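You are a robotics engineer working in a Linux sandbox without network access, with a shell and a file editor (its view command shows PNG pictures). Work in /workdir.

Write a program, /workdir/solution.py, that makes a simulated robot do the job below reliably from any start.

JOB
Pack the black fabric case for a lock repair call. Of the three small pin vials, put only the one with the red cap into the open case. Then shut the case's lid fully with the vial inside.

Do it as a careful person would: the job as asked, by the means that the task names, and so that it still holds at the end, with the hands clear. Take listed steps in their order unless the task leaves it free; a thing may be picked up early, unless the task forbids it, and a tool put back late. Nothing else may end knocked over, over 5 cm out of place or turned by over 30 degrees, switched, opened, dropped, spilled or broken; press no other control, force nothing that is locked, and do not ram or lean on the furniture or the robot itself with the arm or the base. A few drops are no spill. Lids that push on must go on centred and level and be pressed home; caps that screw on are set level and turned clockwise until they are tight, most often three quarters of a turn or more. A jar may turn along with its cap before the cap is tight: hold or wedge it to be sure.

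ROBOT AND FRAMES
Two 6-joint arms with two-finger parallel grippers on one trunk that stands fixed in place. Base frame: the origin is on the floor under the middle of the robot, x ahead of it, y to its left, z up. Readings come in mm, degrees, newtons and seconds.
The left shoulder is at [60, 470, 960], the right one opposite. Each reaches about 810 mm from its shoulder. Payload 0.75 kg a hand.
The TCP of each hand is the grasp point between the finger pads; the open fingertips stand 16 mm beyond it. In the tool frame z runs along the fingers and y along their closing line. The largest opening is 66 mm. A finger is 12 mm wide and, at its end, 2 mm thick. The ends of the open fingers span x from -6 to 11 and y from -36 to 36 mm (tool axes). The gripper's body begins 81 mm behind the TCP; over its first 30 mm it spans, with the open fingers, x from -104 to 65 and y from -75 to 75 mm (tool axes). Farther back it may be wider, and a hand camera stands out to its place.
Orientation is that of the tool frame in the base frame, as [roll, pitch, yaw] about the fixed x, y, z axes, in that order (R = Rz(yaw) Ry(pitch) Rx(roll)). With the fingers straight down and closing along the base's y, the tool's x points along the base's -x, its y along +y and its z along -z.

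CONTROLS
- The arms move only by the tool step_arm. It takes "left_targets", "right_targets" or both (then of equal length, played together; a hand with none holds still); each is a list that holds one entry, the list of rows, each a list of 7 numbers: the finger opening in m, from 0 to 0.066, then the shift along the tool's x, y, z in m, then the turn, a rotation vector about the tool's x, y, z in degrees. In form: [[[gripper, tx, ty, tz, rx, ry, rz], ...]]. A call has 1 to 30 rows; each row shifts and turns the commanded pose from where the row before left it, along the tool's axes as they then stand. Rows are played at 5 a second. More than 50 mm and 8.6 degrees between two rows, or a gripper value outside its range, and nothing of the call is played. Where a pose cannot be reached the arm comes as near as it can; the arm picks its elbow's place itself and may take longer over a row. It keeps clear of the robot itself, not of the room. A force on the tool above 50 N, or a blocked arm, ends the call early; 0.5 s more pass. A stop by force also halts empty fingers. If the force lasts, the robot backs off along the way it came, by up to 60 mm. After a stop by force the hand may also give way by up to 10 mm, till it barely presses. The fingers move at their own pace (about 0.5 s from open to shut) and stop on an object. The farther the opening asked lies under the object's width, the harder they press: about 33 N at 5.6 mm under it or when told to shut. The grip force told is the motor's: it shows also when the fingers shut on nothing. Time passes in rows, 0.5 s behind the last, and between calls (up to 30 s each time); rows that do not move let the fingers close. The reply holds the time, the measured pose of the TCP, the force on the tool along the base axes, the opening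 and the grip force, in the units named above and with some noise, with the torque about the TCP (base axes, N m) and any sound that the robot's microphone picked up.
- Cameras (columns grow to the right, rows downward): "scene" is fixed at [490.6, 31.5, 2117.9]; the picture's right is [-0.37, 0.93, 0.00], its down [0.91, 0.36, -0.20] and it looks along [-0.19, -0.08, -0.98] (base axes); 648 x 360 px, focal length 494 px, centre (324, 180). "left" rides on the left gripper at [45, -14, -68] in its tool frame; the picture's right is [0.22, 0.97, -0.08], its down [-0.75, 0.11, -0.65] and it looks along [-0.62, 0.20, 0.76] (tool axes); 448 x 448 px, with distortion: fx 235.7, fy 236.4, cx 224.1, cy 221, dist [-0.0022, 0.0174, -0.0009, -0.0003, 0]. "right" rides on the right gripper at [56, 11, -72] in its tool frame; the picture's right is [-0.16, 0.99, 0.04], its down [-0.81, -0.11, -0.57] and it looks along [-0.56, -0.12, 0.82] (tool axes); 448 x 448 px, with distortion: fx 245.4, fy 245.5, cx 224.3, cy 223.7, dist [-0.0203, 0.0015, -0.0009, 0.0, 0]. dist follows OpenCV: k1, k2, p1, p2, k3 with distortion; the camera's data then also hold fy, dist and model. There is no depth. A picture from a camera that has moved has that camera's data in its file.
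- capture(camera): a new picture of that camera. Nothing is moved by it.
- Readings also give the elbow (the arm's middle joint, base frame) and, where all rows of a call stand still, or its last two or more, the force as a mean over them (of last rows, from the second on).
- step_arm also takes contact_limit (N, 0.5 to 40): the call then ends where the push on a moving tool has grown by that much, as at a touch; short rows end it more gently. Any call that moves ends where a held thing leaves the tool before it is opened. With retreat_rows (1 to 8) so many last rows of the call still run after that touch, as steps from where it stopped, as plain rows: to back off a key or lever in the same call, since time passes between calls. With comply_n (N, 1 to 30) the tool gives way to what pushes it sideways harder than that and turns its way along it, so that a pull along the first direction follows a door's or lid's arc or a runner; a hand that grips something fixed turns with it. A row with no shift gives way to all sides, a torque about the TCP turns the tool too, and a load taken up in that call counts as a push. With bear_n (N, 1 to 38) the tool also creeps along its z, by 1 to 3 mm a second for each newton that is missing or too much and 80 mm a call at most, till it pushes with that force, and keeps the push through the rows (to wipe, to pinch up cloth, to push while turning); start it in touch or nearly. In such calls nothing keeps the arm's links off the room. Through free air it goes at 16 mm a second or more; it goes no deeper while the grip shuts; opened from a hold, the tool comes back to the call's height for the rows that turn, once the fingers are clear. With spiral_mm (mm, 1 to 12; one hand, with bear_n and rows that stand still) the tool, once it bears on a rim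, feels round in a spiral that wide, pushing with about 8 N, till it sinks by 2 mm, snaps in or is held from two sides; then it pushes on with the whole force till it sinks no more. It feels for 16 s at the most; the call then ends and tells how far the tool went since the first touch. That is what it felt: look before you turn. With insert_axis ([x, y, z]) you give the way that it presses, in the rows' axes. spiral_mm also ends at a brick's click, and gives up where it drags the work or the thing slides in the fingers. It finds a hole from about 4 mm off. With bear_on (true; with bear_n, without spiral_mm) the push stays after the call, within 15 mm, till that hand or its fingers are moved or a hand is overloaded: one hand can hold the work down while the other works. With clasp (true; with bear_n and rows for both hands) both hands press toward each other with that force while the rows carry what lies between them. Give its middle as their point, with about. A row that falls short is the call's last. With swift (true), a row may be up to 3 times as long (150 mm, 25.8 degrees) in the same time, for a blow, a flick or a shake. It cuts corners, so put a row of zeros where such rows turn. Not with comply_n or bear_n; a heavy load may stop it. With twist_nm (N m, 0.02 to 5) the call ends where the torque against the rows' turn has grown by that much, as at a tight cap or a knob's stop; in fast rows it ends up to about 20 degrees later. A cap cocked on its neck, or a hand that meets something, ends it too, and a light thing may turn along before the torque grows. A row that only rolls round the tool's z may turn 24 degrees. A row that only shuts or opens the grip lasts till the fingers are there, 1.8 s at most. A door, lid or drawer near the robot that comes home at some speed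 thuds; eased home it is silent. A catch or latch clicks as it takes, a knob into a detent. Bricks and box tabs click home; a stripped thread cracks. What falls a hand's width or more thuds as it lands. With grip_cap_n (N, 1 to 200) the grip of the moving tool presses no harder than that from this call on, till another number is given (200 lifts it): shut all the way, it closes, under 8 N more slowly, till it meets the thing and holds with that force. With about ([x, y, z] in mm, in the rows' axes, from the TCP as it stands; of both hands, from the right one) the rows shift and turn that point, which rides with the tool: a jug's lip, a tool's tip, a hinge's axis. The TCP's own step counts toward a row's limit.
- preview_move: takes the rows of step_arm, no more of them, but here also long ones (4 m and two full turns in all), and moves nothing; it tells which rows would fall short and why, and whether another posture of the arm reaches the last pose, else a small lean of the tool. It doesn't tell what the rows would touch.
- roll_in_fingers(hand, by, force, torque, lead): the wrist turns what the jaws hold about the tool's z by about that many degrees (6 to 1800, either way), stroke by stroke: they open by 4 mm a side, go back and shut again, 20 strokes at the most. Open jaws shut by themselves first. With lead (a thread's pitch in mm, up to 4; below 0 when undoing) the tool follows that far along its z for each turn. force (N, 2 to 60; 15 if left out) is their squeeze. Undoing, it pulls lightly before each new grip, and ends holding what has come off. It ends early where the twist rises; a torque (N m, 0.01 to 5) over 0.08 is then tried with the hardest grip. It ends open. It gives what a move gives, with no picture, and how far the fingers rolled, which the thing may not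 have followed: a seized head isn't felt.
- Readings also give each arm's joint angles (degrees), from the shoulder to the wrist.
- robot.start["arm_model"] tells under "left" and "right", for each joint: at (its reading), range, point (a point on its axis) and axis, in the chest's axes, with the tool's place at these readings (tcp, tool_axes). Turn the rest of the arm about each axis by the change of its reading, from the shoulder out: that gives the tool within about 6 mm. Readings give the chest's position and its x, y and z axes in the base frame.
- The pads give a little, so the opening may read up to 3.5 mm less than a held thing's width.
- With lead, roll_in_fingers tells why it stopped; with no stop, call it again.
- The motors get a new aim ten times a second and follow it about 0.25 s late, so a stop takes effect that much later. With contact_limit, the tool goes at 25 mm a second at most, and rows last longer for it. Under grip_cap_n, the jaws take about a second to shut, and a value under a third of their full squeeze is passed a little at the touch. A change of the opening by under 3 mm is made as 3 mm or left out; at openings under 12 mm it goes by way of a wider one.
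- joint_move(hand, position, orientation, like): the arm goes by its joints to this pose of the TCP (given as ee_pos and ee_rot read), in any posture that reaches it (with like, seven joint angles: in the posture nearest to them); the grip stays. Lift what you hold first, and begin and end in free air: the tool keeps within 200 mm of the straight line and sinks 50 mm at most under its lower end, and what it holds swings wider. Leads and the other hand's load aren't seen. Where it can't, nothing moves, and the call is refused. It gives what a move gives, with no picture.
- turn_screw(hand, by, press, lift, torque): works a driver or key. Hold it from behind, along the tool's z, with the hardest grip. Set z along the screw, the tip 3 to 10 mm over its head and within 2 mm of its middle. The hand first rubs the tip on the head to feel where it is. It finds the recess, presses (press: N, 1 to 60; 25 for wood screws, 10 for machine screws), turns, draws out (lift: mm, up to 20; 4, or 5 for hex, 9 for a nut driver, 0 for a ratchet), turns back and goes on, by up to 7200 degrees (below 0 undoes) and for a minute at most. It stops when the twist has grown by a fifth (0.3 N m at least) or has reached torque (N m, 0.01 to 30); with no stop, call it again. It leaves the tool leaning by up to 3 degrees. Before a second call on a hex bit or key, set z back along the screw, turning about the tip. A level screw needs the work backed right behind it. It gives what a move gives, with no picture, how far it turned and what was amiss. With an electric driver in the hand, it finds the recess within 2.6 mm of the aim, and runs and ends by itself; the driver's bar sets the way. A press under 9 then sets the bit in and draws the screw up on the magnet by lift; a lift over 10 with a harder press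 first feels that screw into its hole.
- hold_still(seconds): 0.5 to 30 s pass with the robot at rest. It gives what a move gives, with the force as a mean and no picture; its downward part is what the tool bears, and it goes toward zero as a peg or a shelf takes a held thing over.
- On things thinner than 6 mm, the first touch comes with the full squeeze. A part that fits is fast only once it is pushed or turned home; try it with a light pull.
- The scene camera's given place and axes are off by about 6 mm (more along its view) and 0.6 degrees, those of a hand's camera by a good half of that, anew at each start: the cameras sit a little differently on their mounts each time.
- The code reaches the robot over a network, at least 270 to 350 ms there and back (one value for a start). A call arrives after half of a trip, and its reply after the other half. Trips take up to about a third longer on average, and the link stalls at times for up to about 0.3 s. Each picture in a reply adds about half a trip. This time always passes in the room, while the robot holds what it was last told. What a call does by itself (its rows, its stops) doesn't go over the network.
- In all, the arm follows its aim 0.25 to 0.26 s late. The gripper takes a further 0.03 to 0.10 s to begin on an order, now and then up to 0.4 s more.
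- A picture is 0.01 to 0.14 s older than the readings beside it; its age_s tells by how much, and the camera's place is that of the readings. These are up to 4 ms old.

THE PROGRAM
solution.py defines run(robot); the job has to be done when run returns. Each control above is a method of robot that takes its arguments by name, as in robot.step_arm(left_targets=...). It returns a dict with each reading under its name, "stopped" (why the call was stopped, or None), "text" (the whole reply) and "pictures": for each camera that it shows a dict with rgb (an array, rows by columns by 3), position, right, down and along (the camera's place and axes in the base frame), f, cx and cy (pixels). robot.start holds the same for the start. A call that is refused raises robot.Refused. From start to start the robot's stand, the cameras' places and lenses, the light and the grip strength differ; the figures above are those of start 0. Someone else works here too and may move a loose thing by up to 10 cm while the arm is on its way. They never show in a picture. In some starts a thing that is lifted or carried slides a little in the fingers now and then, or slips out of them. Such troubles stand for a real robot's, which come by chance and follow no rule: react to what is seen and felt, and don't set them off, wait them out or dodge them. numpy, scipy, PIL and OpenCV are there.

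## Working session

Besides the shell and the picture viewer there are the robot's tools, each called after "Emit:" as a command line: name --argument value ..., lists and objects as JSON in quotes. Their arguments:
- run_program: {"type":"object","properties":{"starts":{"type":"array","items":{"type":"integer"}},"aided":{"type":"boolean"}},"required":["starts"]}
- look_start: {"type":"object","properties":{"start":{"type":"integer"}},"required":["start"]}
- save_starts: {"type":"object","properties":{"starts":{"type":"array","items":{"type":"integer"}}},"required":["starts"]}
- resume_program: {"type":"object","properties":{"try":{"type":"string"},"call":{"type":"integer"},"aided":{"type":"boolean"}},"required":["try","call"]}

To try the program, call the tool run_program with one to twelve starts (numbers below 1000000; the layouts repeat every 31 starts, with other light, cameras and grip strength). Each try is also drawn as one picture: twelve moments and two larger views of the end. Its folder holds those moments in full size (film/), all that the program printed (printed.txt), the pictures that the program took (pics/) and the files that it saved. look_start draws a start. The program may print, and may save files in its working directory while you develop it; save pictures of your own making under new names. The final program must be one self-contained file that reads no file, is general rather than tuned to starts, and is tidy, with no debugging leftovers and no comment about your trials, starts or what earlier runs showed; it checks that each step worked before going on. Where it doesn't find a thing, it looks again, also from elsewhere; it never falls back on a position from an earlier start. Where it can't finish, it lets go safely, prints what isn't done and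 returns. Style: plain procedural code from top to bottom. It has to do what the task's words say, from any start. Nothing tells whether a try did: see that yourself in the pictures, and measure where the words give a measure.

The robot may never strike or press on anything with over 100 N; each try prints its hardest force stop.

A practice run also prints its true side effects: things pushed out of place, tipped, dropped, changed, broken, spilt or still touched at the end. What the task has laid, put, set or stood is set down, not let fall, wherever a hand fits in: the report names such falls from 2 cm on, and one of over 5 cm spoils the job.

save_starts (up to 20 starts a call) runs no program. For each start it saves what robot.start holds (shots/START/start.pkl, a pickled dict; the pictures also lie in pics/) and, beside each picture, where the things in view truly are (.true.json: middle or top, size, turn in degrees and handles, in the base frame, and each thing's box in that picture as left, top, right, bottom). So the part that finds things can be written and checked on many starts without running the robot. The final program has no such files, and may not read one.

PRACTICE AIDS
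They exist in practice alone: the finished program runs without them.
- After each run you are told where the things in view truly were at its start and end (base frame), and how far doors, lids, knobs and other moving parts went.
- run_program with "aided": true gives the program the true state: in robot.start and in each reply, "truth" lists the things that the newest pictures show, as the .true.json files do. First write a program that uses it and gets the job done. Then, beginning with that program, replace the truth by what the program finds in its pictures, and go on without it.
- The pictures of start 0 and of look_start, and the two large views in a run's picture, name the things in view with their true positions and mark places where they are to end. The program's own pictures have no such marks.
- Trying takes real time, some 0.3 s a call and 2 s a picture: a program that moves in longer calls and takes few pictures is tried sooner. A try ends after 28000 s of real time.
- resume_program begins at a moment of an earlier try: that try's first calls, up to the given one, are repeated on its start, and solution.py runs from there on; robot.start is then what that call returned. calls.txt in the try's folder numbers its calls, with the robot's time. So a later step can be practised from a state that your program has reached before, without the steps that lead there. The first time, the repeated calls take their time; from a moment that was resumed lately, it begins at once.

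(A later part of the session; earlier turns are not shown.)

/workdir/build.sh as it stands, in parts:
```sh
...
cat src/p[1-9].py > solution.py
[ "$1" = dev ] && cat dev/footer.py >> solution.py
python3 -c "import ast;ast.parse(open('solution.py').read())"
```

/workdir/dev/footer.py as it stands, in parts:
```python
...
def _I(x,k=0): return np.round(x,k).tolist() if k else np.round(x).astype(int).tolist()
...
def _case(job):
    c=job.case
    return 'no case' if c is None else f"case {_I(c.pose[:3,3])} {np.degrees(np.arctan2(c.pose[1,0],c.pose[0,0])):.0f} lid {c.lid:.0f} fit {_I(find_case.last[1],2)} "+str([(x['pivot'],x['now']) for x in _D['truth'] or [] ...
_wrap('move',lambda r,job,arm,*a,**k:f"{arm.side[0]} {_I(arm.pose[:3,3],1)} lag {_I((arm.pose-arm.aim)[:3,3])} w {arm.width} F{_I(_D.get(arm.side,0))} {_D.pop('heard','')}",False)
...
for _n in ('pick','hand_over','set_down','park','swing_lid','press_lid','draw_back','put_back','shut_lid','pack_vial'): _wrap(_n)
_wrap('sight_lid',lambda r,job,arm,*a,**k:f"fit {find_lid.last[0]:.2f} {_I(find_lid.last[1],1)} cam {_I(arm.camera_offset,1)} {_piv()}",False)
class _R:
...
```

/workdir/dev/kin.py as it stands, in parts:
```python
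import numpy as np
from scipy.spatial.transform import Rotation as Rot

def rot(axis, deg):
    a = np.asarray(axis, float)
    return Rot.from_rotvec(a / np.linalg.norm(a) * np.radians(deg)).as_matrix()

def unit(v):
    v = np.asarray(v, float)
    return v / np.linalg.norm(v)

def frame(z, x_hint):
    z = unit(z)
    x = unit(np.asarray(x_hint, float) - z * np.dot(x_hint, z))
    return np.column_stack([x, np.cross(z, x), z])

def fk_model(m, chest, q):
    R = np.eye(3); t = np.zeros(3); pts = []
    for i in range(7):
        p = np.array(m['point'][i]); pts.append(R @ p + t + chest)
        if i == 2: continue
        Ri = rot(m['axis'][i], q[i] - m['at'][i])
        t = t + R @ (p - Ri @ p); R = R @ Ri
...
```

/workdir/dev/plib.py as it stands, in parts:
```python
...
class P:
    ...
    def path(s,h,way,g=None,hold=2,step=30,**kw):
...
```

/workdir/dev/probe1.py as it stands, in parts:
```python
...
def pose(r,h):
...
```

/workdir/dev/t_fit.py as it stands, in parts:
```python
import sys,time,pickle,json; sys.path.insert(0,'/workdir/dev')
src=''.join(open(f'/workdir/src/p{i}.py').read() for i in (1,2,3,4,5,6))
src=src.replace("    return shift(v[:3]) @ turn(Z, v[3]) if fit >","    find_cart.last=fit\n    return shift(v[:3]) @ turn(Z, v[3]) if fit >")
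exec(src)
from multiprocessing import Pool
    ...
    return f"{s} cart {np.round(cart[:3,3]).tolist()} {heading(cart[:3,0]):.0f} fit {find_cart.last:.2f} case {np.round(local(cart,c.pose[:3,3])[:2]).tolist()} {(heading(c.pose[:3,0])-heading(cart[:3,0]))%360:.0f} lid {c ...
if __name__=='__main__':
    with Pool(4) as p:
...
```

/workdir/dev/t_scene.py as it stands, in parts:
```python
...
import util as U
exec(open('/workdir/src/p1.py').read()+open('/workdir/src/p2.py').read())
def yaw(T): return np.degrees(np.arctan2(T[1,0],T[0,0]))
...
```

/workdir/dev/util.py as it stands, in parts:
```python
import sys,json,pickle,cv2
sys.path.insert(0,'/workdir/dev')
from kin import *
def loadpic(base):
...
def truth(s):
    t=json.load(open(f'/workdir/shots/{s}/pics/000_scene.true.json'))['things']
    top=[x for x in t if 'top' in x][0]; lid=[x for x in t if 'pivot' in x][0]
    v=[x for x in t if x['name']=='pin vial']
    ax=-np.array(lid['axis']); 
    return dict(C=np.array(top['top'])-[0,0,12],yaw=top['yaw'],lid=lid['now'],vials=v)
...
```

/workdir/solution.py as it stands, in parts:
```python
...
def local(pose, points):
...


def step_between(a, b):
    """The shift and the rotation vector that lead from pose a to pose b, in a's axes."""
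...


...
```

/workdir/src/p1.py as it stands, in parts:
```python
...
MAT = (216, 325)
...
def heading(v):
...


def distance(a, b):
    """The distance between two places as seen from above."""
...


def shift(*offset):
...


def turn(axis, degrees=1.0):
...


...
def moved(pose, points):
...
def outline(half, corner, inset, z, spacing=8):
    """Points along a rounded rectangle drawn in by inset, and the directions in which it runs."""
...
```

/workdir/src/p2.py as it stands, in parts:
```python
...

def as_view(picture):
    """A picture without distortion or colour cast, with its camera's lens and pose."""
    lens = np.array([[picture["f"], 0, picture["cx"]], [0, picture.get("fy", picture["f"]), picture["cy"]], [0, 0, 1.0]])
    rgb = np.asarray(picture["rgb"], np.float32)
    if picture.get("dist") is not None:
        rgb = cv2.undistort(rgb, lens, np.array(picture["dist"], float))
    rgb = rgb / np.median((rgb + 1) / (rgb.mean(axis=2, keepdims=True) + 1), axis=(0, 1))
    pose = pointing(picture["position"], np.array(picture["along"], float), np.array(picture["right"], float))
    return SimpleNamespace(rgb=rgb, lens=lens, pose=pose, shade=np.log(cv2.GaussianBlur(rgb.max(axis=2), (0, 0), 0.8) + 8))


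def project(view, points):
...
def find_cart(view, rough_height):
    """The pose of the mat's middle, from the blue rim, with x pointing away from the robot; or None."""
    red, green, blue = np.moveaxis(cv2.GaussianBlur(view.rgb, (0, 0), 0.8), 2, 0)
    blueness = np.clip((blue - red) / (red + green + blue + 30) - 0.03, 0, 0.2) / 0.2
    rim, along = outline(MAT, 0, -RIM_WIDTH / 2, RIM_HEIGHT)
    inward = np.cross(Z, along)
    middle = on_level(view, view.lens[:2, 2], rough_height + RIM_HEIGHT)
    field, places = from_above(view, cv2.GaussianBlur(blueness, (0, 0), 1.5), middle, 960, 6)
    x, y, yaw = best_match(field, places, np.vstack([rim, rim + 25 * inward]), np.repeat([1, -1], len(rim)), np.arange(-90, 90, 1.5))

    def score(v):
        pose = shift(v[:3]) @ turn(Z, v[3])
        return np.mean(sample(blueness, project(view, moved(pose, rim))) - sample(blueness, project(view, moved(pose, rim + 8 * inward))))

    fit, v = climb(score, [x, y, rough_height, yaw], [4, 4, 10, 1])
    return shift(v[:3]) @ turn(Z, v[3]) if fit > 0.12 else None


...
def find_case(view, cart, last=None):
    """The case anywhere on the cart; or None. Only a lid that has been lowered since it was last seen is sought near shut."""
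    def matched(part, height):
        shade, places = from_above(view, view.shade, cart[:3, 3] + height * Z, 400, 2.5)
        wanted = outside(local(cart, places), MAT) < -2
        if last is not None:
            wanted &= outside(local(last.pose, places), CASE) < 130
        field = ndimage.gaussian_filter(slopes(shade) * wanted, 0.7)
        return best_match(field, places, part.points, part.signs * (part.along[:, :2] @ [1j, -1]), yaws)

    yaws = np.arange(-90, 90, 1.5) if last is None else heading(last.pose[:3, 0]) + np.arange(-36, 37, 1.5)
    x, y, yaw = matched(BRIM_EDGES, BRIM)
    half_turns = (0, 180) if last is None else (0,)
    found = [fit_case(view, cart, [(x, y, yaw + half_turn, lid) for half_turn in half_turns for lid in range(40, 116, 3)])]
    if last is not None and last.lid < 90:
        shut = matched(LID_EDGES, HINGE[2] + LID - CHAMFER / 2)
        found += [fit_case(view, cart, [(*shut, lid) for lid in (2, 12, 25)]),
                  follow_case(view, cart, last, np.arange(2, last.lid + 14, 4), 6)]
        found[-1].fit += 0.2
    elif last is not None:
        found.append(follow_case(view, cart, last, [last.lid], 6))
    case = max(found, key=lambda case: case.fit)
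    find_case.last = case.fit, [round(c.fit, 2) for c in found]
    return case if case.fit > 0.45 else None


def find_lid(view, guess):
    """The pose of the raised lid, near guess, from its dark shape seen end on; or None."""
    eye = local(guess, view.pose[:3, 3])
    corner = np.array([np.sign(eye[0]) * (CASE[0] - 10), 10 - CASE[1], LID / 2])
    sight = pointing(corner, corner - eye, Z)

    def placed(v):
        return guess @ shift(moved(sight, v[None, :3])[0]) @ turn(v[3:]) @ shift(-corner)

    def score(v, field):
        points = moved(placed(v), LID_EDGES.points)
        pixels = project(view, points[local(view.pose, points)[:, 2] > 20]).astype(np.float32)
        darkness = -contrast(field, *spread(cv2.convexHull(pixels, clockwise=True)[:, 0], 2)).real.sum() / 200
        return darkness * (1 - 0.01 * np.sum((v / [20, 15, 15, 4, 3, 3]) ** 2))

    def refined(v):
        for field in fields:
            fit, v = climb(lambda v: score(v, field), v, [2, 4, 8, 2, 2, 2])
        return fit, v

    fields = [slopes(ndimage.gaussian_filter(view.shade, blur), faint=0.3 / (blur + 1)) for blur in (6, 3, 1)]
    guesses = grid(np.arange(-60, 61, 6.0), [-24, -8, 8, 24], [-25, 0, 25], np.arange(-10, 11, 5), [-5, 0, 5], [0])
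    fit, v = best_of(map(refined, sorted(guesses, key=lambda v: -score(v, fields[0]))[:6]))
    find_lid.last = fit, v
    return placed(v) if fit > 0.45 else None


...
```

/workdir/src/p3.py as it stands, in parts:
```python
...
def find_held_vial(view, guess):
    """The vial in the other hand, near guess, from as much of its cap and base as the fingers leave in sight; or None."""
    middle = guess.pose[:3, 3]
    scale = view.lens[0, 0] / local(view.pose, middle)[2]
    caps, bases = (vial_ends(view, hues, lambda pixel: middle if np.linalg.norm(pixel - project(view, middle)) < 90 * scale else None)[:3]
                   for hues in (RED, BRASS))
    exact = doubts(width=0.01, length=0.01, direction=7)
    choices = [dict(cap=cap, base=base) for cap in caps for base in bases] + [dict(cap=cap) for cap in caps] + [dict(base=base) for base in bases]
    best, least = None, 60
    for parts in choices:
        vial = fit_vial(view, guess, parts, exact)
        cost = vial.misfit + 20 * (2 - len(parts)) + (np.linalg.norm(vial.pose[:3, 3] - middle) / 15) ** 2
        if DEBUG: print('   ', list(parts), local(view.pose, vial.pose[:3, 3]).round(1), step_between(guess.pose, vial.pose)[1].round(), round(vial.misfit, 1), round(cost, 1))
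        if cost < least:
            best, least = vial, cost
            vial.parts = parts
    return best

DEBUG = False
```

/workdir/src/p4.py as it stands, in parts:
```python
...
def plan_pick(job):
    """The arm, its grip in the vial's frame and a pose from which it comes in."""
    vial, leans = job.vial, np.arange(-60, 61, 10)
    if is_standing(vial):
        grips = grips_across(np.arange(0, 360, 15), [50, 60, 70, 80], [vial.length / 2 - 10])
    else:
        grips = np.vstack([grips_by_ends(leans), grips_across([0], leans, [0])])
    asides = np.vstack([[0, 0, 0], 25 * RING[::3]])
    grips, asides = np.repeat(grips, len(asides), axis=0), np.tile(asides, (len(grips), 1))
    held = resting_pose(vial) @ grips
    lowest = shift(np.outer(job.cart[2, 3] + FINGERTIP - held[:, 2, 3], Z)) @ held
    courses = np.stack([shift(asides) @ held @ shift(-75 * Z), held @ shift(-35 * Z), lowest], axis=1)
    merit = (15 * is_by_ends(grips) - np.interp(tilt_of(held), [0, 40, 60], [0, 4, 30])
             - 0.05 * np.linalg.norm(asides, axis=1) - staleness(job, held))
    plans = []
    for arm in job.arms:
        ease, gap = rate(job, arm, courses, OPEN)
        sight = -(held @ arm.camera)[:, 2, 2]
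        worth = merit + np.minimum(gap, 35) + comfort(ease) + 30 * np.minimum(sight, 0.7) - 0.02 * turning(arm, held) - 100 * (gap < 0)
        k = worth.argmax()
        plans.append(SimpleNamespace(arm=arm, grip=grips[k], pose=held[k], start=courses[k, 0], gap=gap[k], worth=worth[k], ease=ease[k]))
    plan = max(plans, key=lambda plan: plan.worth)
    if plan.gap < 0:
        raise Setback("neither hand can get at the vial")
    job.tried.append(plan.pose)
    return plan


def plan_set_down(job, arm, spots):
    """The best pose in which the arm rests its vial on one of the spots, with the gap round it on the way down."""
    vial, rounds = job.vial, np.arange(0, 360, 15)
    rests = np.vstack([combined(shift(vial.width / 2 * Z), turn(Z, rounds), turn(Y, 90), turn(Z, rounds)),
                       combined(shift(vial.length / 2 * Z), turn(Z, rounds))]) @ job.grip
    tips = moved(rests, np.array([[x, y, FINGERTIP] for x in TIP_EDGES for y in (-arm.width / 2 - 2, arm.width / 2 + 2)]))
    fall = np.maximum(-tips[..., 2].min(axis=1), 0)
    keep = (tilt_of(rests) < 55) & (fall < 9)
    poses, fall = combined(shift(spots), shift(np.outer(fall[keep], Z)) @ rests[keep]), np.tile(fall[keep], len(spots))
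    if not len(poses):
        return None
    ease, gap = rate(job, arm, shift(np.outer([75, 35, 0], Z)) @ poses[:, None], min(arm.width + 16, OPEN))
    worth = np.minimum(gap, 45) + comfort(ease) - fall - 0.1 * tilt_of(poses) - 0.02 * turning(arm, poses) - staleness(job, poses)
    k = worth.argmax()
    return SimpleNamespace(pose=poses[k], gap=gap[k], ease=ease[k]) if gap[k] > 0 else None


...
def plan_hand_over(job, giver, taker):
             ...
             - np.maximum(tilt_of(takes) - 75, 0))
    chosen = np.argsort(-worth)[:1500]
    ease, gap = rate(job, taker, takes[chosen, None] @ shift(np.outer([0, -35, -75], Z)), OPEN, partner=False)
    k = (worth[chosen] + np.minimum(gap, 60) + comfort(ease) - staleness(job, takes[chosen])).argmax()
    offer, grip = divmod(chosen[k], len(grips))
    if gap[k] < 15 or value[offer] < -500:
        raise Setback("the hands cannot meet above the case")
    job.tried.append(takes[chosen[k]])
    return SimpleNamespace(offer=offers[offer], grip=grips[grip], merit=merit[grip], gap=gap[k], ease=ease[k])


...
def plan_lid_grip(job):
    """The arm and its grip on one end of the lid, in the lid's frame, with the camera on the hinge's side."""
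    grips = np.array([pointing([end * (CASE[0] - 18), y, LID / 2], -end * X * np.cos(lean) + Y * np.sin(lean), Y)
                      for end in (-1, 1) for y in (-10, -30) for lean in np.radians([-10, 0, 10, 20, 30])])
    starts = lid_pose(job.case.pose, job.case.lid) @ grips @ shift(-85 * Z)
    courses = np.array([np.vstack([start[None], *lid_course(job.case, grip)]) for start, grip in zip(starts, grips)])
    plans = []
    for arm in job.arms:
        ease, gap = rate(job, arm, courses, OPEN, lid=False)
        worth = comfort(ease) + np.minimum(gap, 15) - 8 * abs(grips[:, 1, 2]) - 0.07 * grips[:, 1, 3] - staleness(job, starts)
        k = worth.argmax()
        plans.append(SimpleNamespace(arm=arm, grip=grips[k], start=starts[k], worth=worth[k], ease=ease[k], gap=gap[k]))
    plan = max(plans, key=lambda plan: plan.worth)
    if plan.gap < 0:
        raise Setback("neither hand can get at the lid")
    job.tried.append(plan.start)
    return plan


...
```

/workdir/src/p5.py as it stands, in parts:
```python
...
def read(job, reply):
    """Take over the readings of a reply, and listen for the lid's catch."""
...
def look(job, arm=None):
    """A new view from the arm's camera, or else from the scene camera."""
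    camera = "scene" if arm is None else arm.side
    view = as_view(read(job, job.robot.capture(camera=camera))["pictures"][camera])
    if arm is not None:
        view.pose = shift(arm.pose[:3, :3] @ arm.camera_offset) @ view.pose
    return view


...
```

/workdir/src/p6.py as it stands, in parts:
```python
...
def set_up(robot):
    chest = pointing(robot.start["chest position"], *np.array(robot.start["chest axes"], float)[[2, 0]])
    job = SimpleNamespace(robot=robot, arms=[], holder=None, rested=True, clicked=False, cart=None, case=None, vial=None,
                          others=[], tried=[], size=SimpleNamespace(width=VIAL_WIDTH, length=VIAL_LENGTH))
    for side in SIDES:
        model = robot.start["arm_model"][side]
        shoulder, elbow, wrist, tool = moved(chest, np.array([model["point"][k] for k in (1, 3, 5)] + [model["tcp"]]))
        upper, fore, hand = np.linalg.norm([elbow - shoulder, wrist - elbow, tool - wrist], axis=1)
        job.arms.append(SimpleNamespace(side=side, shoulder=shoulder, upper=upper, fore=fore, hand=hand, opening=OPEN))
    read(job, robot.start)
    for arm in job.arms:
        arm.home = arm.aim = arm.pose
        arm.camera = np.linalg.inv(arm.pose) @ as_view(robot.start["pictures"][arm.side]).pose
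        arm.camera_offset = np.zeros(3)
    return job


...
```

Emit:
run_program --starts '[0,2,7,16,18,20]' --aided true

```text
start 0: the program ran to its end; ended at 84 s after 27 calls; force stops 0; side effects: none; picture: runs/024_start0/film.png
truly, at the start (base frame, mm): pin vial middle [392.0, 142.0, 974.0], turned -1.0 degrees; programmer case top [437.0, -148.0, 976.0], turned -1.0 degrees; programmer case lid middle [440.0, 8.0, 1090.0], turned to 110.0 degrees (shut 0.0, open 110.0); pin vial middle [454.0, 231.0, 974.0], turned -1.0 degrees; programmer case middle [437.0, -148.0, 985.0], turned -1.0 degrees; pin vial middle [512.0, 140.0, 974.0], turned -1.0 degrees
truly, at the end (base frame, mm): pin vial middle [392.0, 142.0, 974.0], turned -1.0 degrees; programmer case top [437.0, -148.0, 976.0], turned -1.0 degrees; programmer case lid middle [440.0, 8.0, 1090.0], turned to 110.0 degrees (shut 0.0, open 110.0); pin vial middle [454.0, 231.0, 974.0], turned -1.0 degrees; programmer case middle [437.0, -148.0, 985.0], turned -1.0 degrees; pin vial middle [512.0, 140.0, 974.0], turned -1.0 degrees
truly, parts that move: programmer case lid turns from 0 (shut) to 110 (open) degrees: 110 at the start, 110 to 110 on the way, 110 at the end; top tool cabinet drawer slides from 0 (shut) to 375 (open) mm: 0 at the start, 0 to 0 on the way, 0 at the end

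start 2: the program ran to its end; ended at 80 s after 25 calls; force stops 0; side effects: none; picture: runs/024_start2/film.png
truly, at the start (base frame, mm): pin vial middle [546.0, 243.0, 966.0], turned -3.0 degrees; programmer case top [580.0, -51.0, 967.0], turned -3.0 degrees; programmer case lid middle [588.0, 92.0, 1089.0], turned to 101.6 degrees (shut 0.0, open 110.0); pin vial middle [611.0, 329.0, 966.0], turned -3.0 degrees
truly, at the end (base frame, mm): pin vial middle [546.0, 243.0, 966.0], turned -3.0 degrees; programmer case top [580.0, -51.0, 967.0], turned -3.0 degrees; programmer case lid middle [588.0, 92.0, 1089.0], turned to 101.6 degrees (shut 0.0, open 110.0); pin vial middle [611.0, 329.0, 966.0], turned -3.0 degrees
truly, parts that move: programmer case lid turns from 0 (shut) to 110 (open) degrees: 101.6 at the start, 101.6 to 101.6 on the way, 101.6 at the end; top tool cabinet drawer slides from 0 (shut) to 375 (open) mm: 0 at the start, 0 to 0 on the way, 0 at the end; second tool cabinet drawer slides from 0 (shut) to 375 (open) mm: 0 at the start, 0 to 0 on the way, 0 at the end

start 7: the program ran to its end; ended at 87 s after 27 calls; force stops 0; side effects: none; picture: runs/024_start7/film.png
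truly, at the start (base frame, mm): pin vial middle [355.0, 279.0, 974.0], turned 4.0 degrees; programmer case top [425.0, -9.0, 976.0], turned 4.0 degrees; programmer case lid middle [414.0, 141.0, 1094.0], turned to 105.9 degrees (shut 0.0, open 110.0); pin vial middle [408.0, 373.0, 974.0], turned 4.0 degrees; pin vial middle [474.0, 287.0, 974.0], turned 4.0 degrees
truly, at the end (base frame, mm): pin vial middle [355.0, 279.0, 974.0], turned 4.0 degrees; programmer case top [425.0, -9.0, 976.0], turned 4.0 degrees; programmer case lid middle [414.0, 141.0, 1094.0], turned to 105.9 degrees (shut 0.0, open 110.0); pin vial middle [408.0, 373.0, 974.0], turned 4.0 degrees; pin vial middle [474.0, 287.0, 974.0], turned 4.0 degrees
truly, parts that move: programmer case lid turns from 0 (shut) to 110 (open) degrees: 105.9 at the start, 105.9 to 105.9 on the way, 105.9 at the end; top tool cabinet drawer slides from 0 (shut) to 375 (open) mm: 0 at the start, 0 to 0 on the way, 0 at the end; second tool cabinet drawer slides from 0 (shut) to 375 (open) mm: 0 at the start, 0 to 0 on the way, 0 at the end

start 16: the program ran to its end; ended at 76 s after 24 calls; force stops 0; side effects: none; picture: runs/024_start16/film.png
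truly, at the start (base frame, mm): pin vial middle [384.0, 183.0, 972.0], turned -5.0 degrees; programmer case top [407.0, -109.0, 974.0], turned -5.0 degrees; programmer case lid middle [421.0, 46.0, 1088.0], turned to 110.0 degrees (shut 0.0, open 110.0); pin vial middle [452.0, 267.0, 972.0], turned -5.0 degrees; pin vial middle [504.0, 172.0, 972.0], turned -5.0 degrees; programmer case middle [407.0, -109.0, 983.0], turned -5.0 degrees
truly, at the end (base frame, mm): pin vial middle [384.0, 183.0, 972.0], turned -5.0 degrees; programmer case top [407.0, -109.0, 974.0], turned -5.0 degrees; programmer case lid middle [421.0, 46.0, 1088.0], turned to 110.0 degrees (shut 0.0, open 110.0); pin vial middle [452.0, 267.0, 972.0], turned -5.0 degrees; pin vial middle [504.0, 172.0, 972.0], turned -5.0 degrees; programmer case middle [407.0, -109.0, 983.0], turned -5.0 degrees
truly, parts that move: programmer case lid turns from 0 (shut) to 110 (open) degrees: 110 at the start, 110 to 110 on the way, 110 at the end; top tool cabinet drawer slides from 0 (shut) to 375 (open) mm: 0 at the start, 0 to 0 on the way, 0 at the end; second tool cabinet drawer slides from 0 (shut) to 375 (open) mm: 0 at the start, 0 to 0 on the way, 0 at the end

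start 18: the program ran to its end; ended at 41 s after 15 calls; force stops 0; side effects: none; picture: runs/024_start18/film.png
truly, at the start (base frame, mm): pin vial middle [567.0, -438.0, 969.0], turned -42.0 degrees; programmer case top [409.0, -689.0, 970.0], turned -42.0 degrees; programmer case lid middle [513.0, -573.0, 1084.0], turned to 110.0 degrees (shut 0.0, open 110.0); programmer case middle [409.0, -689.0, 979.0], turned -42.0 degrees; top tool cabinet drawer middle [455.0, -595.0, 871.0], slid to 0.0 (shut 0.0, open 375.0); pin vial middle [656.0, -518.0, 969.0], turned -42.0 degrees; pin vial middle [671.0, -411.0, 969.0], turned -42.0 degrees; second tool cabinet drawer middle [455.0, -595.0, 777.0], slid to 0.0 (shut 0.0, open 375.0)
truly, at the end (base frame, mm): pin vial middle [567.0, -438.0, 969.0], turned -42.0 degrees; programmer case top [409.0, -689.0, 970.0], turned -42.0 degrees; programmer case lid middle [513.0, -573.0, 1084.0], turned to 110.0 degrees (shut 0.0, open 110.0); programmer case middle [409.0, -689.0, 979.0], turned -42.0 degrees; top tool cabinet drawer middle [455.0, -595.0, 871.0], slid to 0.0 (shut 0.0, open 375.0); pin vial middle [656.0, -518.0, 969.0], turned -42.0 degrees; pin vial middle [671.0, -411.0, 969.0], turned -42.0 degrees; second tool cabinet drawer middle [455.0, -595.0, 777.0], slid to 0.0 (shut 0.0, open 375.0)
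truly, parts that move: programmer case lid turns from 0 (shut) to 110 (open) degrees: 110 at the start, 110 to 110 on the way, 110 at the end; top tool cabinet drawer slides from 0 (shut) to 375 (open) mm: 0 at the start, 0 to 0 on the way, 0 at the end; second tool cabinet drawer slides from 0 (shut) to 375 (open) mm: 0 at the start, 0 to 0 on the way, 0 at the end

start 20: the program ran to its end; ended at 76 s after 26 calls; force stops 0; side effects: none; picture: runs/024_start20/film.png
truly, at the start (base frame, mm): pin vial middle [634.0, 207.0, 976.0], turned -38.0 degrees; programmer case top [493.0, -53.0, 978.0], turned -38.0 degrees; programmer case lid middle [589.0, 69.0, 1092.0], turned to 110.0 degrees (shut 0.0, open 110.0)
truly, at the end (base frame, mm): pin vial middle [634.0, 207.0, 976.0], turned -38.0 degrees; programmer case top [493.0, -53.0, 978.0], turned -38.0 degrees; programmer case lid middle [589.0, 69.0, 1092.0], turned to 110.0 degrees (shut 0.0, open 110.0)
truly, parts that move: programmer case lid turns from 0 (shut) to 110 (open) degrees: 110 at the start, 110 to 110 on the way, 110 at the end; top tool cabinet drawer slides from 0 (shut) to 375 (open) mm: 0 at the start, 0 to 0 on the way, 0 at the end
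```

```bash
cd /workdir && cat > dev/t_fit2.py <<'EOF'
import sys,time,pickle,json,glob; sys.path.insert(0,'/workdir/dev')
import util as U
src=''.join(open(f'/workdir/src/p{i}.py').read() for i in (1,2,3,4,5,6))
src=src.replace("    return shift(v[:3]) @ turn(Z, v[3]) if fit >","    find_cart.last=fit\n    return shift(v[:3]) @ turn(Z, v[3]) if fit >").replace("case.fit > 0.45","case.fit > 0")
exec(src)
from multiprocessing import Pool
def inview(v,cart):
    px=project(v,moved(cart,outline(MAT,0,-5,12)[0])); return ((px>0)&(px<v.shade.shape[::-1])).all(axis=1).mean()
def one(d):
    v=as_view(U.loadpic(d+'/pics/000_scene')); cart=find_cart(v,960); case=find_case(v,cart); out=[f'{d} rim in view {inview(v,cart):.2f}']
    for f in sorted(glob.glob(d+'/pics/*_[lr]*.png')):
        if '/000_' in f: continue
        v=as_view(U.loadpic(f[:-4])); k=find_cart(v,960); c=find_case(v,cart)
        ks='none' if k is None else f'{distance(k[:3,3],cart[:3,3]):.0f}mm {heading(k[:3,0])-heading(cart[:3,0]):.0f}deg inview {inview(v,k):.2f}'
        out.append(f"  {f[-13:-4]} cart fit {find_cart.last:.2f} {ks} | case fit {c.fit:.2f} {distance(c.pose[:3,3],case.pose[:3,3]):.0f}mm {(heading(c.pose[:3,0])-heading(case.pose[:3,0])+180)%360-180:.0f}deg lid {c.lid:.0f}")
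    return '\n'.join(out)
if __name__=='__main__':
    with Pool(2) as p:
        for r in p.imap(one,sorted(glob.glob('runs/024_*'))): print(r,flush=True)
EOF
python3 dev/t_fit2.py
```

```text
runs/024_start0 rim in view 0.76
  /008_left cart fit 0.33 35mm 2deg inview 0.55 | case fit 0.50 310mm -91deg lid 46
  /012_left cart fit 0.45 39mm 0deg inview 0.99 | case fit 0.54 23mm 92deg lid 83
  /016_left cart fit 0.31 36mm -1deg inview 0.69 | case fit 0.74 20mm 1deg lid 109
  023_right cart fit 0.31 17mm 2deg inview 0.45 | case fit 0.62 16mm -177deg lid 111
  027_right cart fit 0.31 22mm 2deg inview 0.91 | case fit 0.98 16mm 2deg lid 109
  033_right cart fit 0.19 111mm -0deg inview 0.66 | case fit 0.76 11mm 1deg lid 108
runs/024_start16 rim in view 1.00
  /008_left cart fit 0.28 35mm -3deg inview 0.43 | case fit 0.52 332mm -0deg lid 79
  /012_left cart fit 0.30 29mm -3deg inview 0.72 | case fit 0.55 305mm 177deg lid 94
  019_right cart fit 0.23 168mm 88deg inview 0.47 | case fit 0.39 181mm -2deg lid 84
  023_right cart fit 0.36 9mm -2deg inview 0.75 | case fit 0.67 51mm 88deg lid 88
  029_right cart fit 0.18 157mm 88deg inview 0.68 | case fit 0.59 6mm -2deg lid 108
runs/024_start18 rim in view 1.00
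  008_right cart fit 0.34 35mm 2deg inview 0.53 | case fit 0.51 71mm -89deg lid 69
  012_right cart fit 0.43 40mm 0deg inview 0.88 | case fit 0.88 25mm 0deg lid 113
  016_right cart fit 0.38 26mm 1deg inview 0.68 | case fit 0.48 226mm 90deg lid 94
runs/024_start2 rim in view 0.85
  /008_left cart fit 0.16 38mm -5deg inview 0.79 | case fit 0.19 305mm -77deg lid 46
  /012_left cart fit 0.11 none | case fit 0.22 217mm 97deg lid 106
  /018_left cart fit 0.27 248mm 86deg inview 0.75 | case fit 0.40 42mm -1deg lid 79
  025_right cart fit 0.31 33mm -3deg inview 1.00 | case fit 0.71 129mm -180deg lid 107
  031_right cart fit 0.11 none | case fit 0.62 9mm 0deg lid 94
runs/024_start20 rim in view 0.86
  /008_left cart fit 0.29 150mm 94deg inview 0.86 | case fit 0.32 292mm 7deg lid 70
  /012_left cart fit 0.19 91mm 16deg inview 0.66 | case fit 0.42 14mm 9deg lid 97
  /016_left cart fit 0.19 252mm 98deg inview 0.52 | case fit 0.30 45mm -90deg lid 55
  023_right cart fit 0.29 130mm 89deg inview 0.39 | case fit 0.69 25mm -179deg lid 111
  027_right cart fit 0.41 21mm -1deg inview 0.89 | case fit 0.78 23mm -0deg lid 108
  031_right cart fit 0.20 606mm -2deg inview 0.46 | case fit 0.38 235mm -2deg lid 49
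runs/024_start7 rim in view 1.00
  /008_left cart fit 0.33 11mm -2deg inview 0.48 | case fit 0.70 356mm -2deg lid 76
  /012_left cart fit 0.47 23mm -1deg inview 0.86 | case fit 0.50 55mm -92deg lid 63
  /016_left cart fit 0.35 25mm -1deg inview 0.79 | case fit 0.69 8mm -1deg lid 103
  023_right cart fit 0.23 131mm -92deg inview 0.42 | case fit 0.61 24mm -180deg lid 103
  027_right cart fit 0.27 31mm -2deg inview 0.65 | case fit 0.76 20mm -0deg lid 105
  033_right cart fit 0.01 none | case fit 0.53 13mm -0deg lid 115
```

```bash
cd /workdir && cp -r src dev/src_v2 && python3 - <<'EOF'
def sub(f,*pairs):
    s=open(f).read()
    for a,b in zip(pairs[::2],pairs[1::2]):
        assert s.count(a)==1,(f,a,s.count(a)); s=s.replace(a,b)
    open(f,'w').write(s)
sub('src/p2.py',
"""def as_view(picture):
    \"\"\"A picture without distortion or colour cast, with its camera's lens and pose.\"\"\"""",
"""def as_view(picture, by_hand):
    \"\"\"A picture without distortion or colour cast, with its camera's lens and pose.

    A hand's camera shows large things only in part, so there their outlines have to fit better to be trusted.
    \"\"\"""",
"""    return SimpleNamespace(rgb=rgb, lens=lens, pose=pose, shade=np.log(cv2.GaussianBlur(rgb.max(axis=2), (0, 0), 0.8) + 8))""",
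"""    shade = np.log(cv2.GaussianBlur(rgb.max(axis=2), (0, 0), 0.8) + 8)
    return SimpleNamespace(rgb=rgb, shade=shade, lens=lens, pose=pose, by_hand=by_hand)""",
"if fit > 0.12 else None","if fit > (0.35 if view.by_hand else 0.12) else None",
"""    find_case.last = case.fit, [round(c.fit, 2) for c in found]
    return case if case.fit > 0.45 else None""","""    return case if case.fit > (0.75 if view.by_hand else 0.45) else None""",
"    find_lid.last = fit, v\n","")
sub('src/p3.py',
"""        if DEBUG: print('   ', list(parts), local(view.pose, vial.pose[:3, 3]).round(1), step_between(guess.pose, vial.pose)[1].round(), round(vial.misfit, 1), round(cost, 1))\n""","",
"            vial.parts = parts\n","",
"\nDEBUG = False\n","\n\n")
sub('src/p4.py',
", gap=gap[k], worth=worth[k], ease=ease[k]))",", gap=gap[k], worth=worth[k]))",
"SimpleNamespace(pose=poses[k], gap=gap[k], ease=ease[k])","SimpleNamespace(pose=poses[k], gap=gap[k])",
", grip=grips[grip], merit=merit[grip], gap=gap[k], ease=ease[k])",", grip=grips[grip])",
"worth=worth[k], ease=ease[k], gap=gap[k]))","worth=worth[k], gap=gap[k]))")
sub('src/p5.py','["pictures"][camera])\n    if arm is not None:','["pictures"][camera], by_hand=arm is not None)\n    if view.by_hand:')
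sub('src/p6.py','as_view(robot.start["pictures"][arm.side]).pose','as_view(robot.start["pictures"][arm.side], by_hand=True).pose')
sub('dev/footer.py',"{_I(find_case.last[1],2)}","{c.fit:.2f}","fit {find_lid.last[0]:.2f} {_I(find_lid.last[1],1)} cam","{_I(local(a[0],r[:3,3]),1)} {_I(step_between(a[0],r)[1],1)} cam")
EOF
./build.sh dev; python3 -m pyflakes solution.py 2>&1 | head; cat dev/stat.py; cat dev/show.sh
```

```text
python3.13: No module named pyflakes
import sys,glob,re,ast,numpy as np
for d in sorted(glob.glob(f'/workdir/runs/{sys.argv[1]}_start*'),key=lambda d:int(d.split('start')[1])):
    L=open(d+'/dbg.txt').read().split('\n')
    cs=[(ast.literal_eval(re.search(r'case (\[.*?\])',l).group(1)),int(re.search(r'\] (-?\d+) lid',l).group(1))) for l in L if 'locate_case case' in l]
    mv=np.subtract(cs[-1][0],cs[-2][0])[:2]; mv0=np.subtract(cs[-2][0],cs[0][0])[:2]
    g=[re.search(r"'arm': '(\w)",l).group(1) for l in L if 'plan_lid_grip' in l or 'plan_pick' in l]
    gaps=[re.search(r"'gap': ([-\d.]+)",l).group(1) for l in L if 'plan_set_down' in l and 'gap' in l]
    print(d.split('start')[1],''.join(g),'gaps',gaps,'pre',mv0,'lid',mv,cs[-1][1]-cs[-2][1],'HO',sum('> hand_over' in l for l in L),'bear',sum('bear_down' in l for l in L),'press',sum('> press_lid' in l for l in L),'thud',sum('thud' in l for l in L),[l.split('SETBACK')[1][:40] for l in L if 'SETBACK' in l])
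#!/bin/bash
# short view of a dbg file
grep -v "Trace\|File\|\^\^" /workdir/runs/$1/dbg.txt | grep -v "  move \| > park" | sed 's/  */ /g; s/, /,/g' | cut -c1-${2:-190}
```

Emit:
run_program --starts '[100,101,102,103,104,105,106,107]'

```text
start 100: the program ran to its end; ended at 197 s after 91 calls; force stops 0; side effects: none; picture: runs/025_start100/film.png
truly, at the start (base frame, mm): pin vial middle [355.0, 279.0, 974.0], turned 4.0 degrees; programmer case top [425.0, -9.0, 976.0], turned 4.0 degrees; programmer case lid middle [414.0, 141.0, 1094.0], turned to 105.9 degrees (shut 0.0, open 110.0); pin vial middle [408.0, 373.0, 974.0], turned 4.0 degrees; pin vial middle [474.0, 287.0, 974.0], turned 4.0 degrees
truly, at the end (base frame, mm): programmer case lid middle [420.0, -11.0, 1032.0], turned to -0.0 degrees (shut 0.0, open 110.0); pin vial middle [408.0, 373.0, 974.0], turned 4.0 degrees; pin vial middle [474.0, 287.0, 974.0], turned 4.0 degrees
truly, parts that move: programmer case lid turns from 0 (shut) to 110 (open) degrees: 105.9 at the start, -0 to 110 on the way, -0 at the end; top tool cabinet drawer slides from 0 (shut) to 375 (open) mm: 0 at the start, 0 to 0 on the way, 0 at the end
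The red-capped vial is in the case, and the lid has clicked shut.

start 101: the program ran to its end; ended at 215 s after 101 calls; force stops 0; side effects: none; picture: runs/025_start101/film.png
truly, at the start (base frame, mm): pin vial middle [402.0, 228.0, 972.0], turned 6.0 degrees; programmer case top [484.0, -54.0, 973.0], turned 6.0 degrees; programmer case lid middle [466.0, 101.0, 1087.0], turned to 110.0 degrees (shut 0.0, open 110.0); pin vial middle [452.0, 325.0, 972.0], turned 6.0 degrees; pin vial middle [521.0, 242.0, 972.0], turned 6.0 degrees
truly, at the end (base frame, mm): programmer case lid middle [475.0, -21.0, 1081.0], turned to 35.0 degrees (shut 0.0, open 110.0); pin vial middle [452.0, 325.0, 972.0], turned 6.0 degrees; pin vial middle [521.0, 242.0, 972.0], turned 6.0 degrees
truly, parts that move: programmer case lid turns from 0 (shut) to 110 (open) degrees: 110 at the start, 35 to 110 on the way, 35 at the end; top tool cabinet drawer slides from 0 (shut) to 375 (open) mm: 0 at the start, 0 to 0 on the way, 0 at the end
Setback: neither hand can reach the top of the lid.
Setback: neither hand can reach the top of the lid.
Setback: neither hand can reach the top of the lid.
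Setback: neither hand can reach the top of the lid.
Setback: neither hand can reach the top of the lid.
Not done: the red-capped vial is in the case, but the lid has not clicked shut.

start 102: the program ran to its end; ended at 195 s after 90 calls; force stops 0; side effects: none; picture: runs/025_start102/film.png
truly, at the start (base frame, mm): pin vial middle [404.0, 180.0, 976.0], turned 4.0 degrees; programmer case top [473.0, -108.0, 977.0], turned 4.0 degrees; programmer case lid middle [463.0, 47.0, 1091.0], turned to 110.0 degrees (shut 0.0, open 110.0); pin vial middle [457.0, 274.0, 976.0], turned 4.0 degrees; pin vial middle [523.0, 188.0, 976.0], turned 4.0 degrees; programmer case middle [473.0, -108.0, 986.0], turned 4.0 degrees
truly, at the end (base frame, mm): pin vial middle [405.0, -130.0, 988.0], turned 65.0 degrees; programmer case lid middle [473.0, -119.0, 1033.0], turned to -0.0 degrees (shut 0.0, open 110.0); pin vial middle [457.0, 274.0, 976.0], turned 4.0 degrees; pin vial middle [523.0, 188.0, 976.0], turned 4.0 degrees; programmer case middle [473.0, -119.0, 986.0], turned -6.0 degrees
truly, parts that move: programmer case lid turns from 0 (shut) to 110 (open) degrees: 110 at the start, -0 to 110 on the way, -0 at the end; top tool cabinet drawer slides from 0 (shut) to 375 (open) mm: 0 at the start, 0 to 0 on the way, 0 at the end; second tool cabinet drawer slides from 0 (shut) to 375 (open) mm: 0 at the start, 0 to 0 on the way, 0 at the end; third tool cabinet drawer slides from 0 (shut) to 375 (open) mm: 0 at the start, 0 to 0 on the way, 0 at the end; fourth tool cabinet drawer slides from 0 (shut) to 375 (open) mm: 0 at the start, 0 to 0 on the way, 0 at the end
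The red-capped vial is in the case, and the lid has clicked shut.

start 103: the program ran to its end; ended at 202 s after 97 calls; force stops 0; side effects: none; picture: runs/025_start103/film.png
truly, at the start (base frame, mm): pin vial middle [455.0, 269.0, 972.0], turned -3.0 degrees; programmer case top [490.0, -23.0, 974.0], turned -3.0 degrees; programmer case lid middle [498.0, 124.0, 1093.0], turned to 104.7 degrees (shut 0.0, open 110.0); pin vial middle [520.0, 356.0, 972.0], turned -3.0 degrees; pin vial middle [575.0, 263.0, 972.0], turned -3.0 degrees
truly, at the end (base frame, mm): programmer case lid middle [485.0, -37.0, 1030.0], turned to -0.0 degrees (shut 0.0, open 110.0); pin vial middle [520.0, 356.0, 972.0], turned -3.0 degrees; pin vial middle [575.0, 263.0, 972.0], turned -3.0 degrees
truly, parts that move: programmer case lid turns from 0 (shut) to 110 (open) degrees: 104.7 at the start, -0 to 105.7 on the way, -0 at the end; top tool cabinet drawer slides from 0 (shut) to 375 (open) mm: 0 at the start, 0 to 0 on the way, 0 at the end
The red-capped vial is in the case, and the lid has clicked shut.

start 104: the program ran to its end; ended at 201 s after 92 calls; force stops 0; side effects: none; picture: runs/025_start104/film.png
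truly, at the start (base frame, mm): pin vial middle [350.0, 212.0, 961.0], turned 0.0 degrees; programmer case top [398.0, -78.0, 962.0], turned 0.0 degrees; programmer case lid middle [399.0, 78.0, 1077.0], turned to 110.0 degrees (shut 0.0, open 110.0); pin vial middle [410.0, 301.0, 961.0], turned 0.0 degrees; pin vial middle [469.0, 211.0, 961.0], turned 0.0 degrees; programmer case middle [398.0, -78.0, 971.0], turned 0.0 degrees
truly, at the end (base frame, mm): programmer case lid middle [389.0, -80.0, 1018.0], turned to -0.0 degrees (shut 0.0, open 110.0); pin vial middle [410.0, 301.0, 961.0], turned 0.0 degrees; pin vial middle [469.0, 211.0, 961.0], turned 0.0 degrees
truly, parts that move: programmer case lid turns from 0 (shut) to 110 (open) degrees: 110 at the start, -0 to 110 on the way, -0 at the end; top tool cabinet drawer slides from 0 (shut) to 375 (open) mm: 0 at the start, 0 to 0 on the way, 0 at the end
The red-capped vial is in the case, and the lid has clicked shut.

start 105: the program ran to its end; ended at 194 s after 92 calls; force stops 0; side effects: none; picture: runs/025_start105/film.png
truly, at the start (base frame, mm): pin vial middle [476.0, 260.0, 972.0], turned 1.0 degrees; programmer case top [529.0, -31.0, 972.0], turned 1.0 degrees; programmer case lid middle [528.0, 124.0, 1086.0], turned to 110.0 degrees (shut 0.0, open 110.0); pin vial middle [536.0, 351.0, 972.0], turned 1.0 degrees; pin vial middle [596.0, 261.0, 972.0], turned 1.0 degrees
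truly, at the end (base frame, mm): programmer case lid middle [527.0, -43.0, 1028.0], turned to -0.0 degrees (shut 0.0, open 110.0); pin vial middle [536.0, 351.0, 972.0], turned 1.0 degrees; pin vial middle [596.0, 261.0, 972.0], turned 1.0 degrees
truly, parts that move: programmer case lid turns from 0 (shut) to 110 (open) degrees: 110 at the start, -0 to 110 on the way, -0 at the end; top tool cabinet drawer slides from 0 (shut) to 375 (open) mm: 0 at the start, 0 to 0 on the way, 0 at the end
The red-capped vial is in the case, and the lid has clicked shut.

start 106: the program ran to its end; ended at 195 s after 88 calls; force stops 0; side effects: none; picture: runs/025_start106/film.png
truly, at the start (base frame, mm): pin vial middle [474.0, 223.0, 968.0], turned 1.0 degrees; programmer case top [528.0, -66.0, 970.0], turned 1.0 degrees; programmer case lid middle [526.0, 90.0, 1084.0], turned to 110.0 degrees (shut 0.0, open 110.0); pin vial middle [533.0, 314.0, 968.0], turned 1.0 degrees; pin vial middle [594.0, 225.0, 968.0], turned 1.0 degrees
truly, at the end (base frame, mm): programmer case lid middle [518.0, -74.0, 1026.0], turned to -0.0 degrees (shut 0.0, open 110.0); pin vial middle [533.0, 314.0, 968.0], turned 1.0 degrees; pin vial middle [594.0, 225.0, 968.0], turned 1.0 degrees
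truly, parts that move: programmer case lid turns from 0 (shut) to 110 (open) degrees: 110 at the start, -0 to 110 on the way, -0 at the end; top tool cabinet drawer slides from 0 (shut) to 375 (open) mm: 0 at the start, 0 to 0 on the way, 0 at the end
The red-capped vial is in the case, and the lid has clicked shut.

start 107: the program ran to its end; ended at 207 s after 92 calls; force stops 0; side effects: none; picture: runs/025_start107/film.png
truly, at the start (base frame, mm): pin vial middle [524.0, 191.0, 965.0], turned -5.0 degrees; programmer case top [550.0, -104.0, 965.0], turned -5.0 degrees; programmer case lid middle [562.0, 40.0, 1086.0], turned to 102.7 degrees (shut 0.0, open 110.0); pin vial middle [592.0, 276.0, 965.0], turned -5.0 degrees
truly, at the end (base frame, mm): programmer case lid middle [547.0, -112.0, 1021.0], turned to -0.0 degrees (shut 0.0, open 110.0); pin vial middle [592.0, 276.0, 965.0], turned -5.0 degrees
truly, parts that move: programmer case lid turns from 0 (shut) to 110 (open) degrees: 102.7 at the start, -0 to 105.8 on the way, -0 at the end; top tool cabinet drawer slides from 0 (shut) to 375 (open) mm: 0 at the start, 0 to 0 on the way, 0 at the end; second tool cabinet drawer slides from 0 (shut) to 375 (open) mm: 0 at the start, 0 to 0 on the way, 0 at the end; third tool cabinet drawer slides from 0 (shut) to 375 (open) mm: 0 at the start, 0 to 0 on the way, 0 at the end; fourth tool cabinet drawer slides from 0 (shut) to 375 (open) mm: 0 at the start, 0 to 0 on the way, 0 at the end
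The red-capped vial is in the case, and the lid has clicked shut.
```

```bash
cd /workdir && python3 dev/stat.py 025; sed -n '/> shut_lid/,$p' runs/025_start101/dbg.txt | sed 's/  */ /g; s/, /,/g' | cut -c1-170 | head -50
```

```text
100 ll gaps ['23.2', '40.0'] pre [-2 -4] lid [3 2] -1 HO 1 bear 2 press 0 thud 0 []
101 ll gaps ['10.4', '44.6'] pre [-5  2] lid [0 0] 0 HO 1 bear 2 press 5 thud 0 [' neither hand can reach the top of the l', ' neither hand can reach the top of the l', ' neither hand can reach the top of the l', ' neither hand can reach the top of the l', ' neither hand can reach the top of the l']
102 lr gaps ['45.6'] pre [-1  0] lid [ 9 -6] -10 HO 1 bear 2 press 0 thud 0 []
103 ll gaps ['18.1', '23.9'] pre [-6 -5] lid [ 1 -9] -8 HO 1 bear 2 press 0 thud 0 []
104 ll gaps ['20.4', '47.0'] pre [1 0] lid [-6 -2] -3 HO 1 bear 2 press 0 thud 0 []
105 ll gaps ['11.1', '25.1'] pre [-3 -4] lid [ 2 -8] -3 HO 1 bear 2 press 0 thud 0 []
106 ll gaps ['7.7', '39.4'] pre [-6  0] lid [-2 -7] -1 HO 1 bear 2 press 0 thud 0 []
107 ll gaps ['36.1'] pre [-3 -5] lid [ 2 -3] 0 HO 1 bear 2 press 0 thud 0 []
 68 141.9 > shut_lid
 69 141.9 locate_case case [483,-63,966] 5 lid 111 fit 0.94 []
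 69 141.9 > swing_lid
 69 141.9 plan_lid_grip {'arm': 'left','grip': [-122,-10,18],'start': [264,66,1090],'worth': 33.1,'gap': 27.6}
 70 146.5 move l [298.6,469.0,1154.9] lag [-2,-2,-3] w 65.7 F[-9,-1,-11] 
 72 156.3 move l [265.0,66.1,1083.7] lag [1,0,-6] w 65.7 F[-1,15,2] 
 73 156.3 check_case_unmoved case [483,-63,966] 5 lid 111 fit 0.94 []
 74 156.3 sight_lid [-5.8,6.6,-3.3] [4.1,0.1,0.6] cam [5.7,3.7,-1.5] []
 75 160.6 move l [288.2,64.7,1087.4] lag [0,-2,-11] w 65.7 F[-3,9,-2] 
 76 162.0 move l [288.1,64.3,1087.6] lag [0,-4,-16] w 65.7 F[-1,0,-6] 
 77 163.5 move l [289.1,64.0,1088.5] lag [1,-6,-20] w 65.7 F[-2,-6,-8] 
 78 165.0 move l [288.8,66.0,1095.2] lag [1,-6,-18] w 65.7 F[0,-17,-4] 
 78 165.0 settle err [0.5,-0.2,2.7]
 79 165.0 sight_lid [-1.5,0.8,-1.2] [0.1,0.9,0.3] cam [5.7,3.7,-1.5] []
 80 168.2 move l [295.3,68.2,1094.1] lag [0,-7,-17] w 65.7 F[0,-18,-4] 
 80 168.2 settle err [-1.5,-0.8,0.3]
 81 170.4 move l [341.4,75.8,1096.8] lag [0,-5,-21] w 65.7 F[0,0,-9] 
 82 171.9 move l [341.6,74.8,1100.0] lag [1,-5,-22] w 65.7 F[-2,0,-9] 
 82 171.9 settle err [0.7,0.5,-0.9]
 83 173.6 move l [342.2,74.4,1101.1] lag [2,-5,-21] w 32.6 F[-1,-7,-2] 
 84 176.0 move l [345.1,51.9,1126.2] lag [2,1,-8] w 32.5 F[-3,17,-2] 
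 85 176.0 undo_drag at 95 drift [0.3,2.6] corr [-0.0,-0.0] []
 86 180.1 move l [348.9,20.7,1129.5] lag [3,1,-8] w 32.5 F[-4,19,-3] 
 87 180.1 undo_drag at 78 drift [-0.9,2.3] corr [0.0,-0.0] []
 88 184.3 move l [351.7,-10.8,1123.6] lag [3,0,-8] w 32.5 F[-4,20,-2] 
 89 184.3 undo_drag at 62 drift [-1.9,3.0] corr [0.0,-0.0] []
 90 188.7 move l [355.3,-39.2,1109.2] lag [4,0,-8] w 32.5 F[-4,22,-2] 
 91 188.7 undo_drag at 45 drift [-1.9,3.0] corr [0.0,0.0] []
 92 191.8 move l [355.3,-39.2,1109.2] lag [4,0,-8] w 32.3 F[-4,21,-2] 
 93 193.4 move l [354.0,-39.7,1108.9] lag [3,-1,-9] w 65.9 F[-2,9,1] 
 94 199.4 move l [285.9,-78.4,1077.4] lag [3,-3,-8] w 65.9 F[2,-3,3] 
 94 199.4 > park left
 96 208.0 move l [305.0,468.4,1150.1] lag [5,-2,-8] w 65.9 F[2,-2,-9] 
 97 208.0 locate_case case [484,-58,966] 5 lid 29 fit 0.85 []
 97 208.0 > press_lid
 97 208.0 SETBACK neither hand can reach the top of the lid
 97 208.0 > draw_back left
 97 208.0 > draw_back right
 97 208.0 > shut_lid
 98 208.0 locate_case case [483,-58,966] 6 lid 29 fit 0.83 []
 98 208.0 > press_lid
 98 208.0 SETBACK neither hand can reach the top of the lid
 98 208.0 > draw_back left
 98 208.0 > draw_back right
 98 208.0 > shut_lid
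 99 208.0 locate_case case [483,-58,966] 5 lid 29 fit 0.84 []
 99 208.0 > press_lid
 99 208.0 SETBACK neither hand can reach the top of the lid
 99 208.0 > draw_back left
 99 208.0 > draw_back right
```

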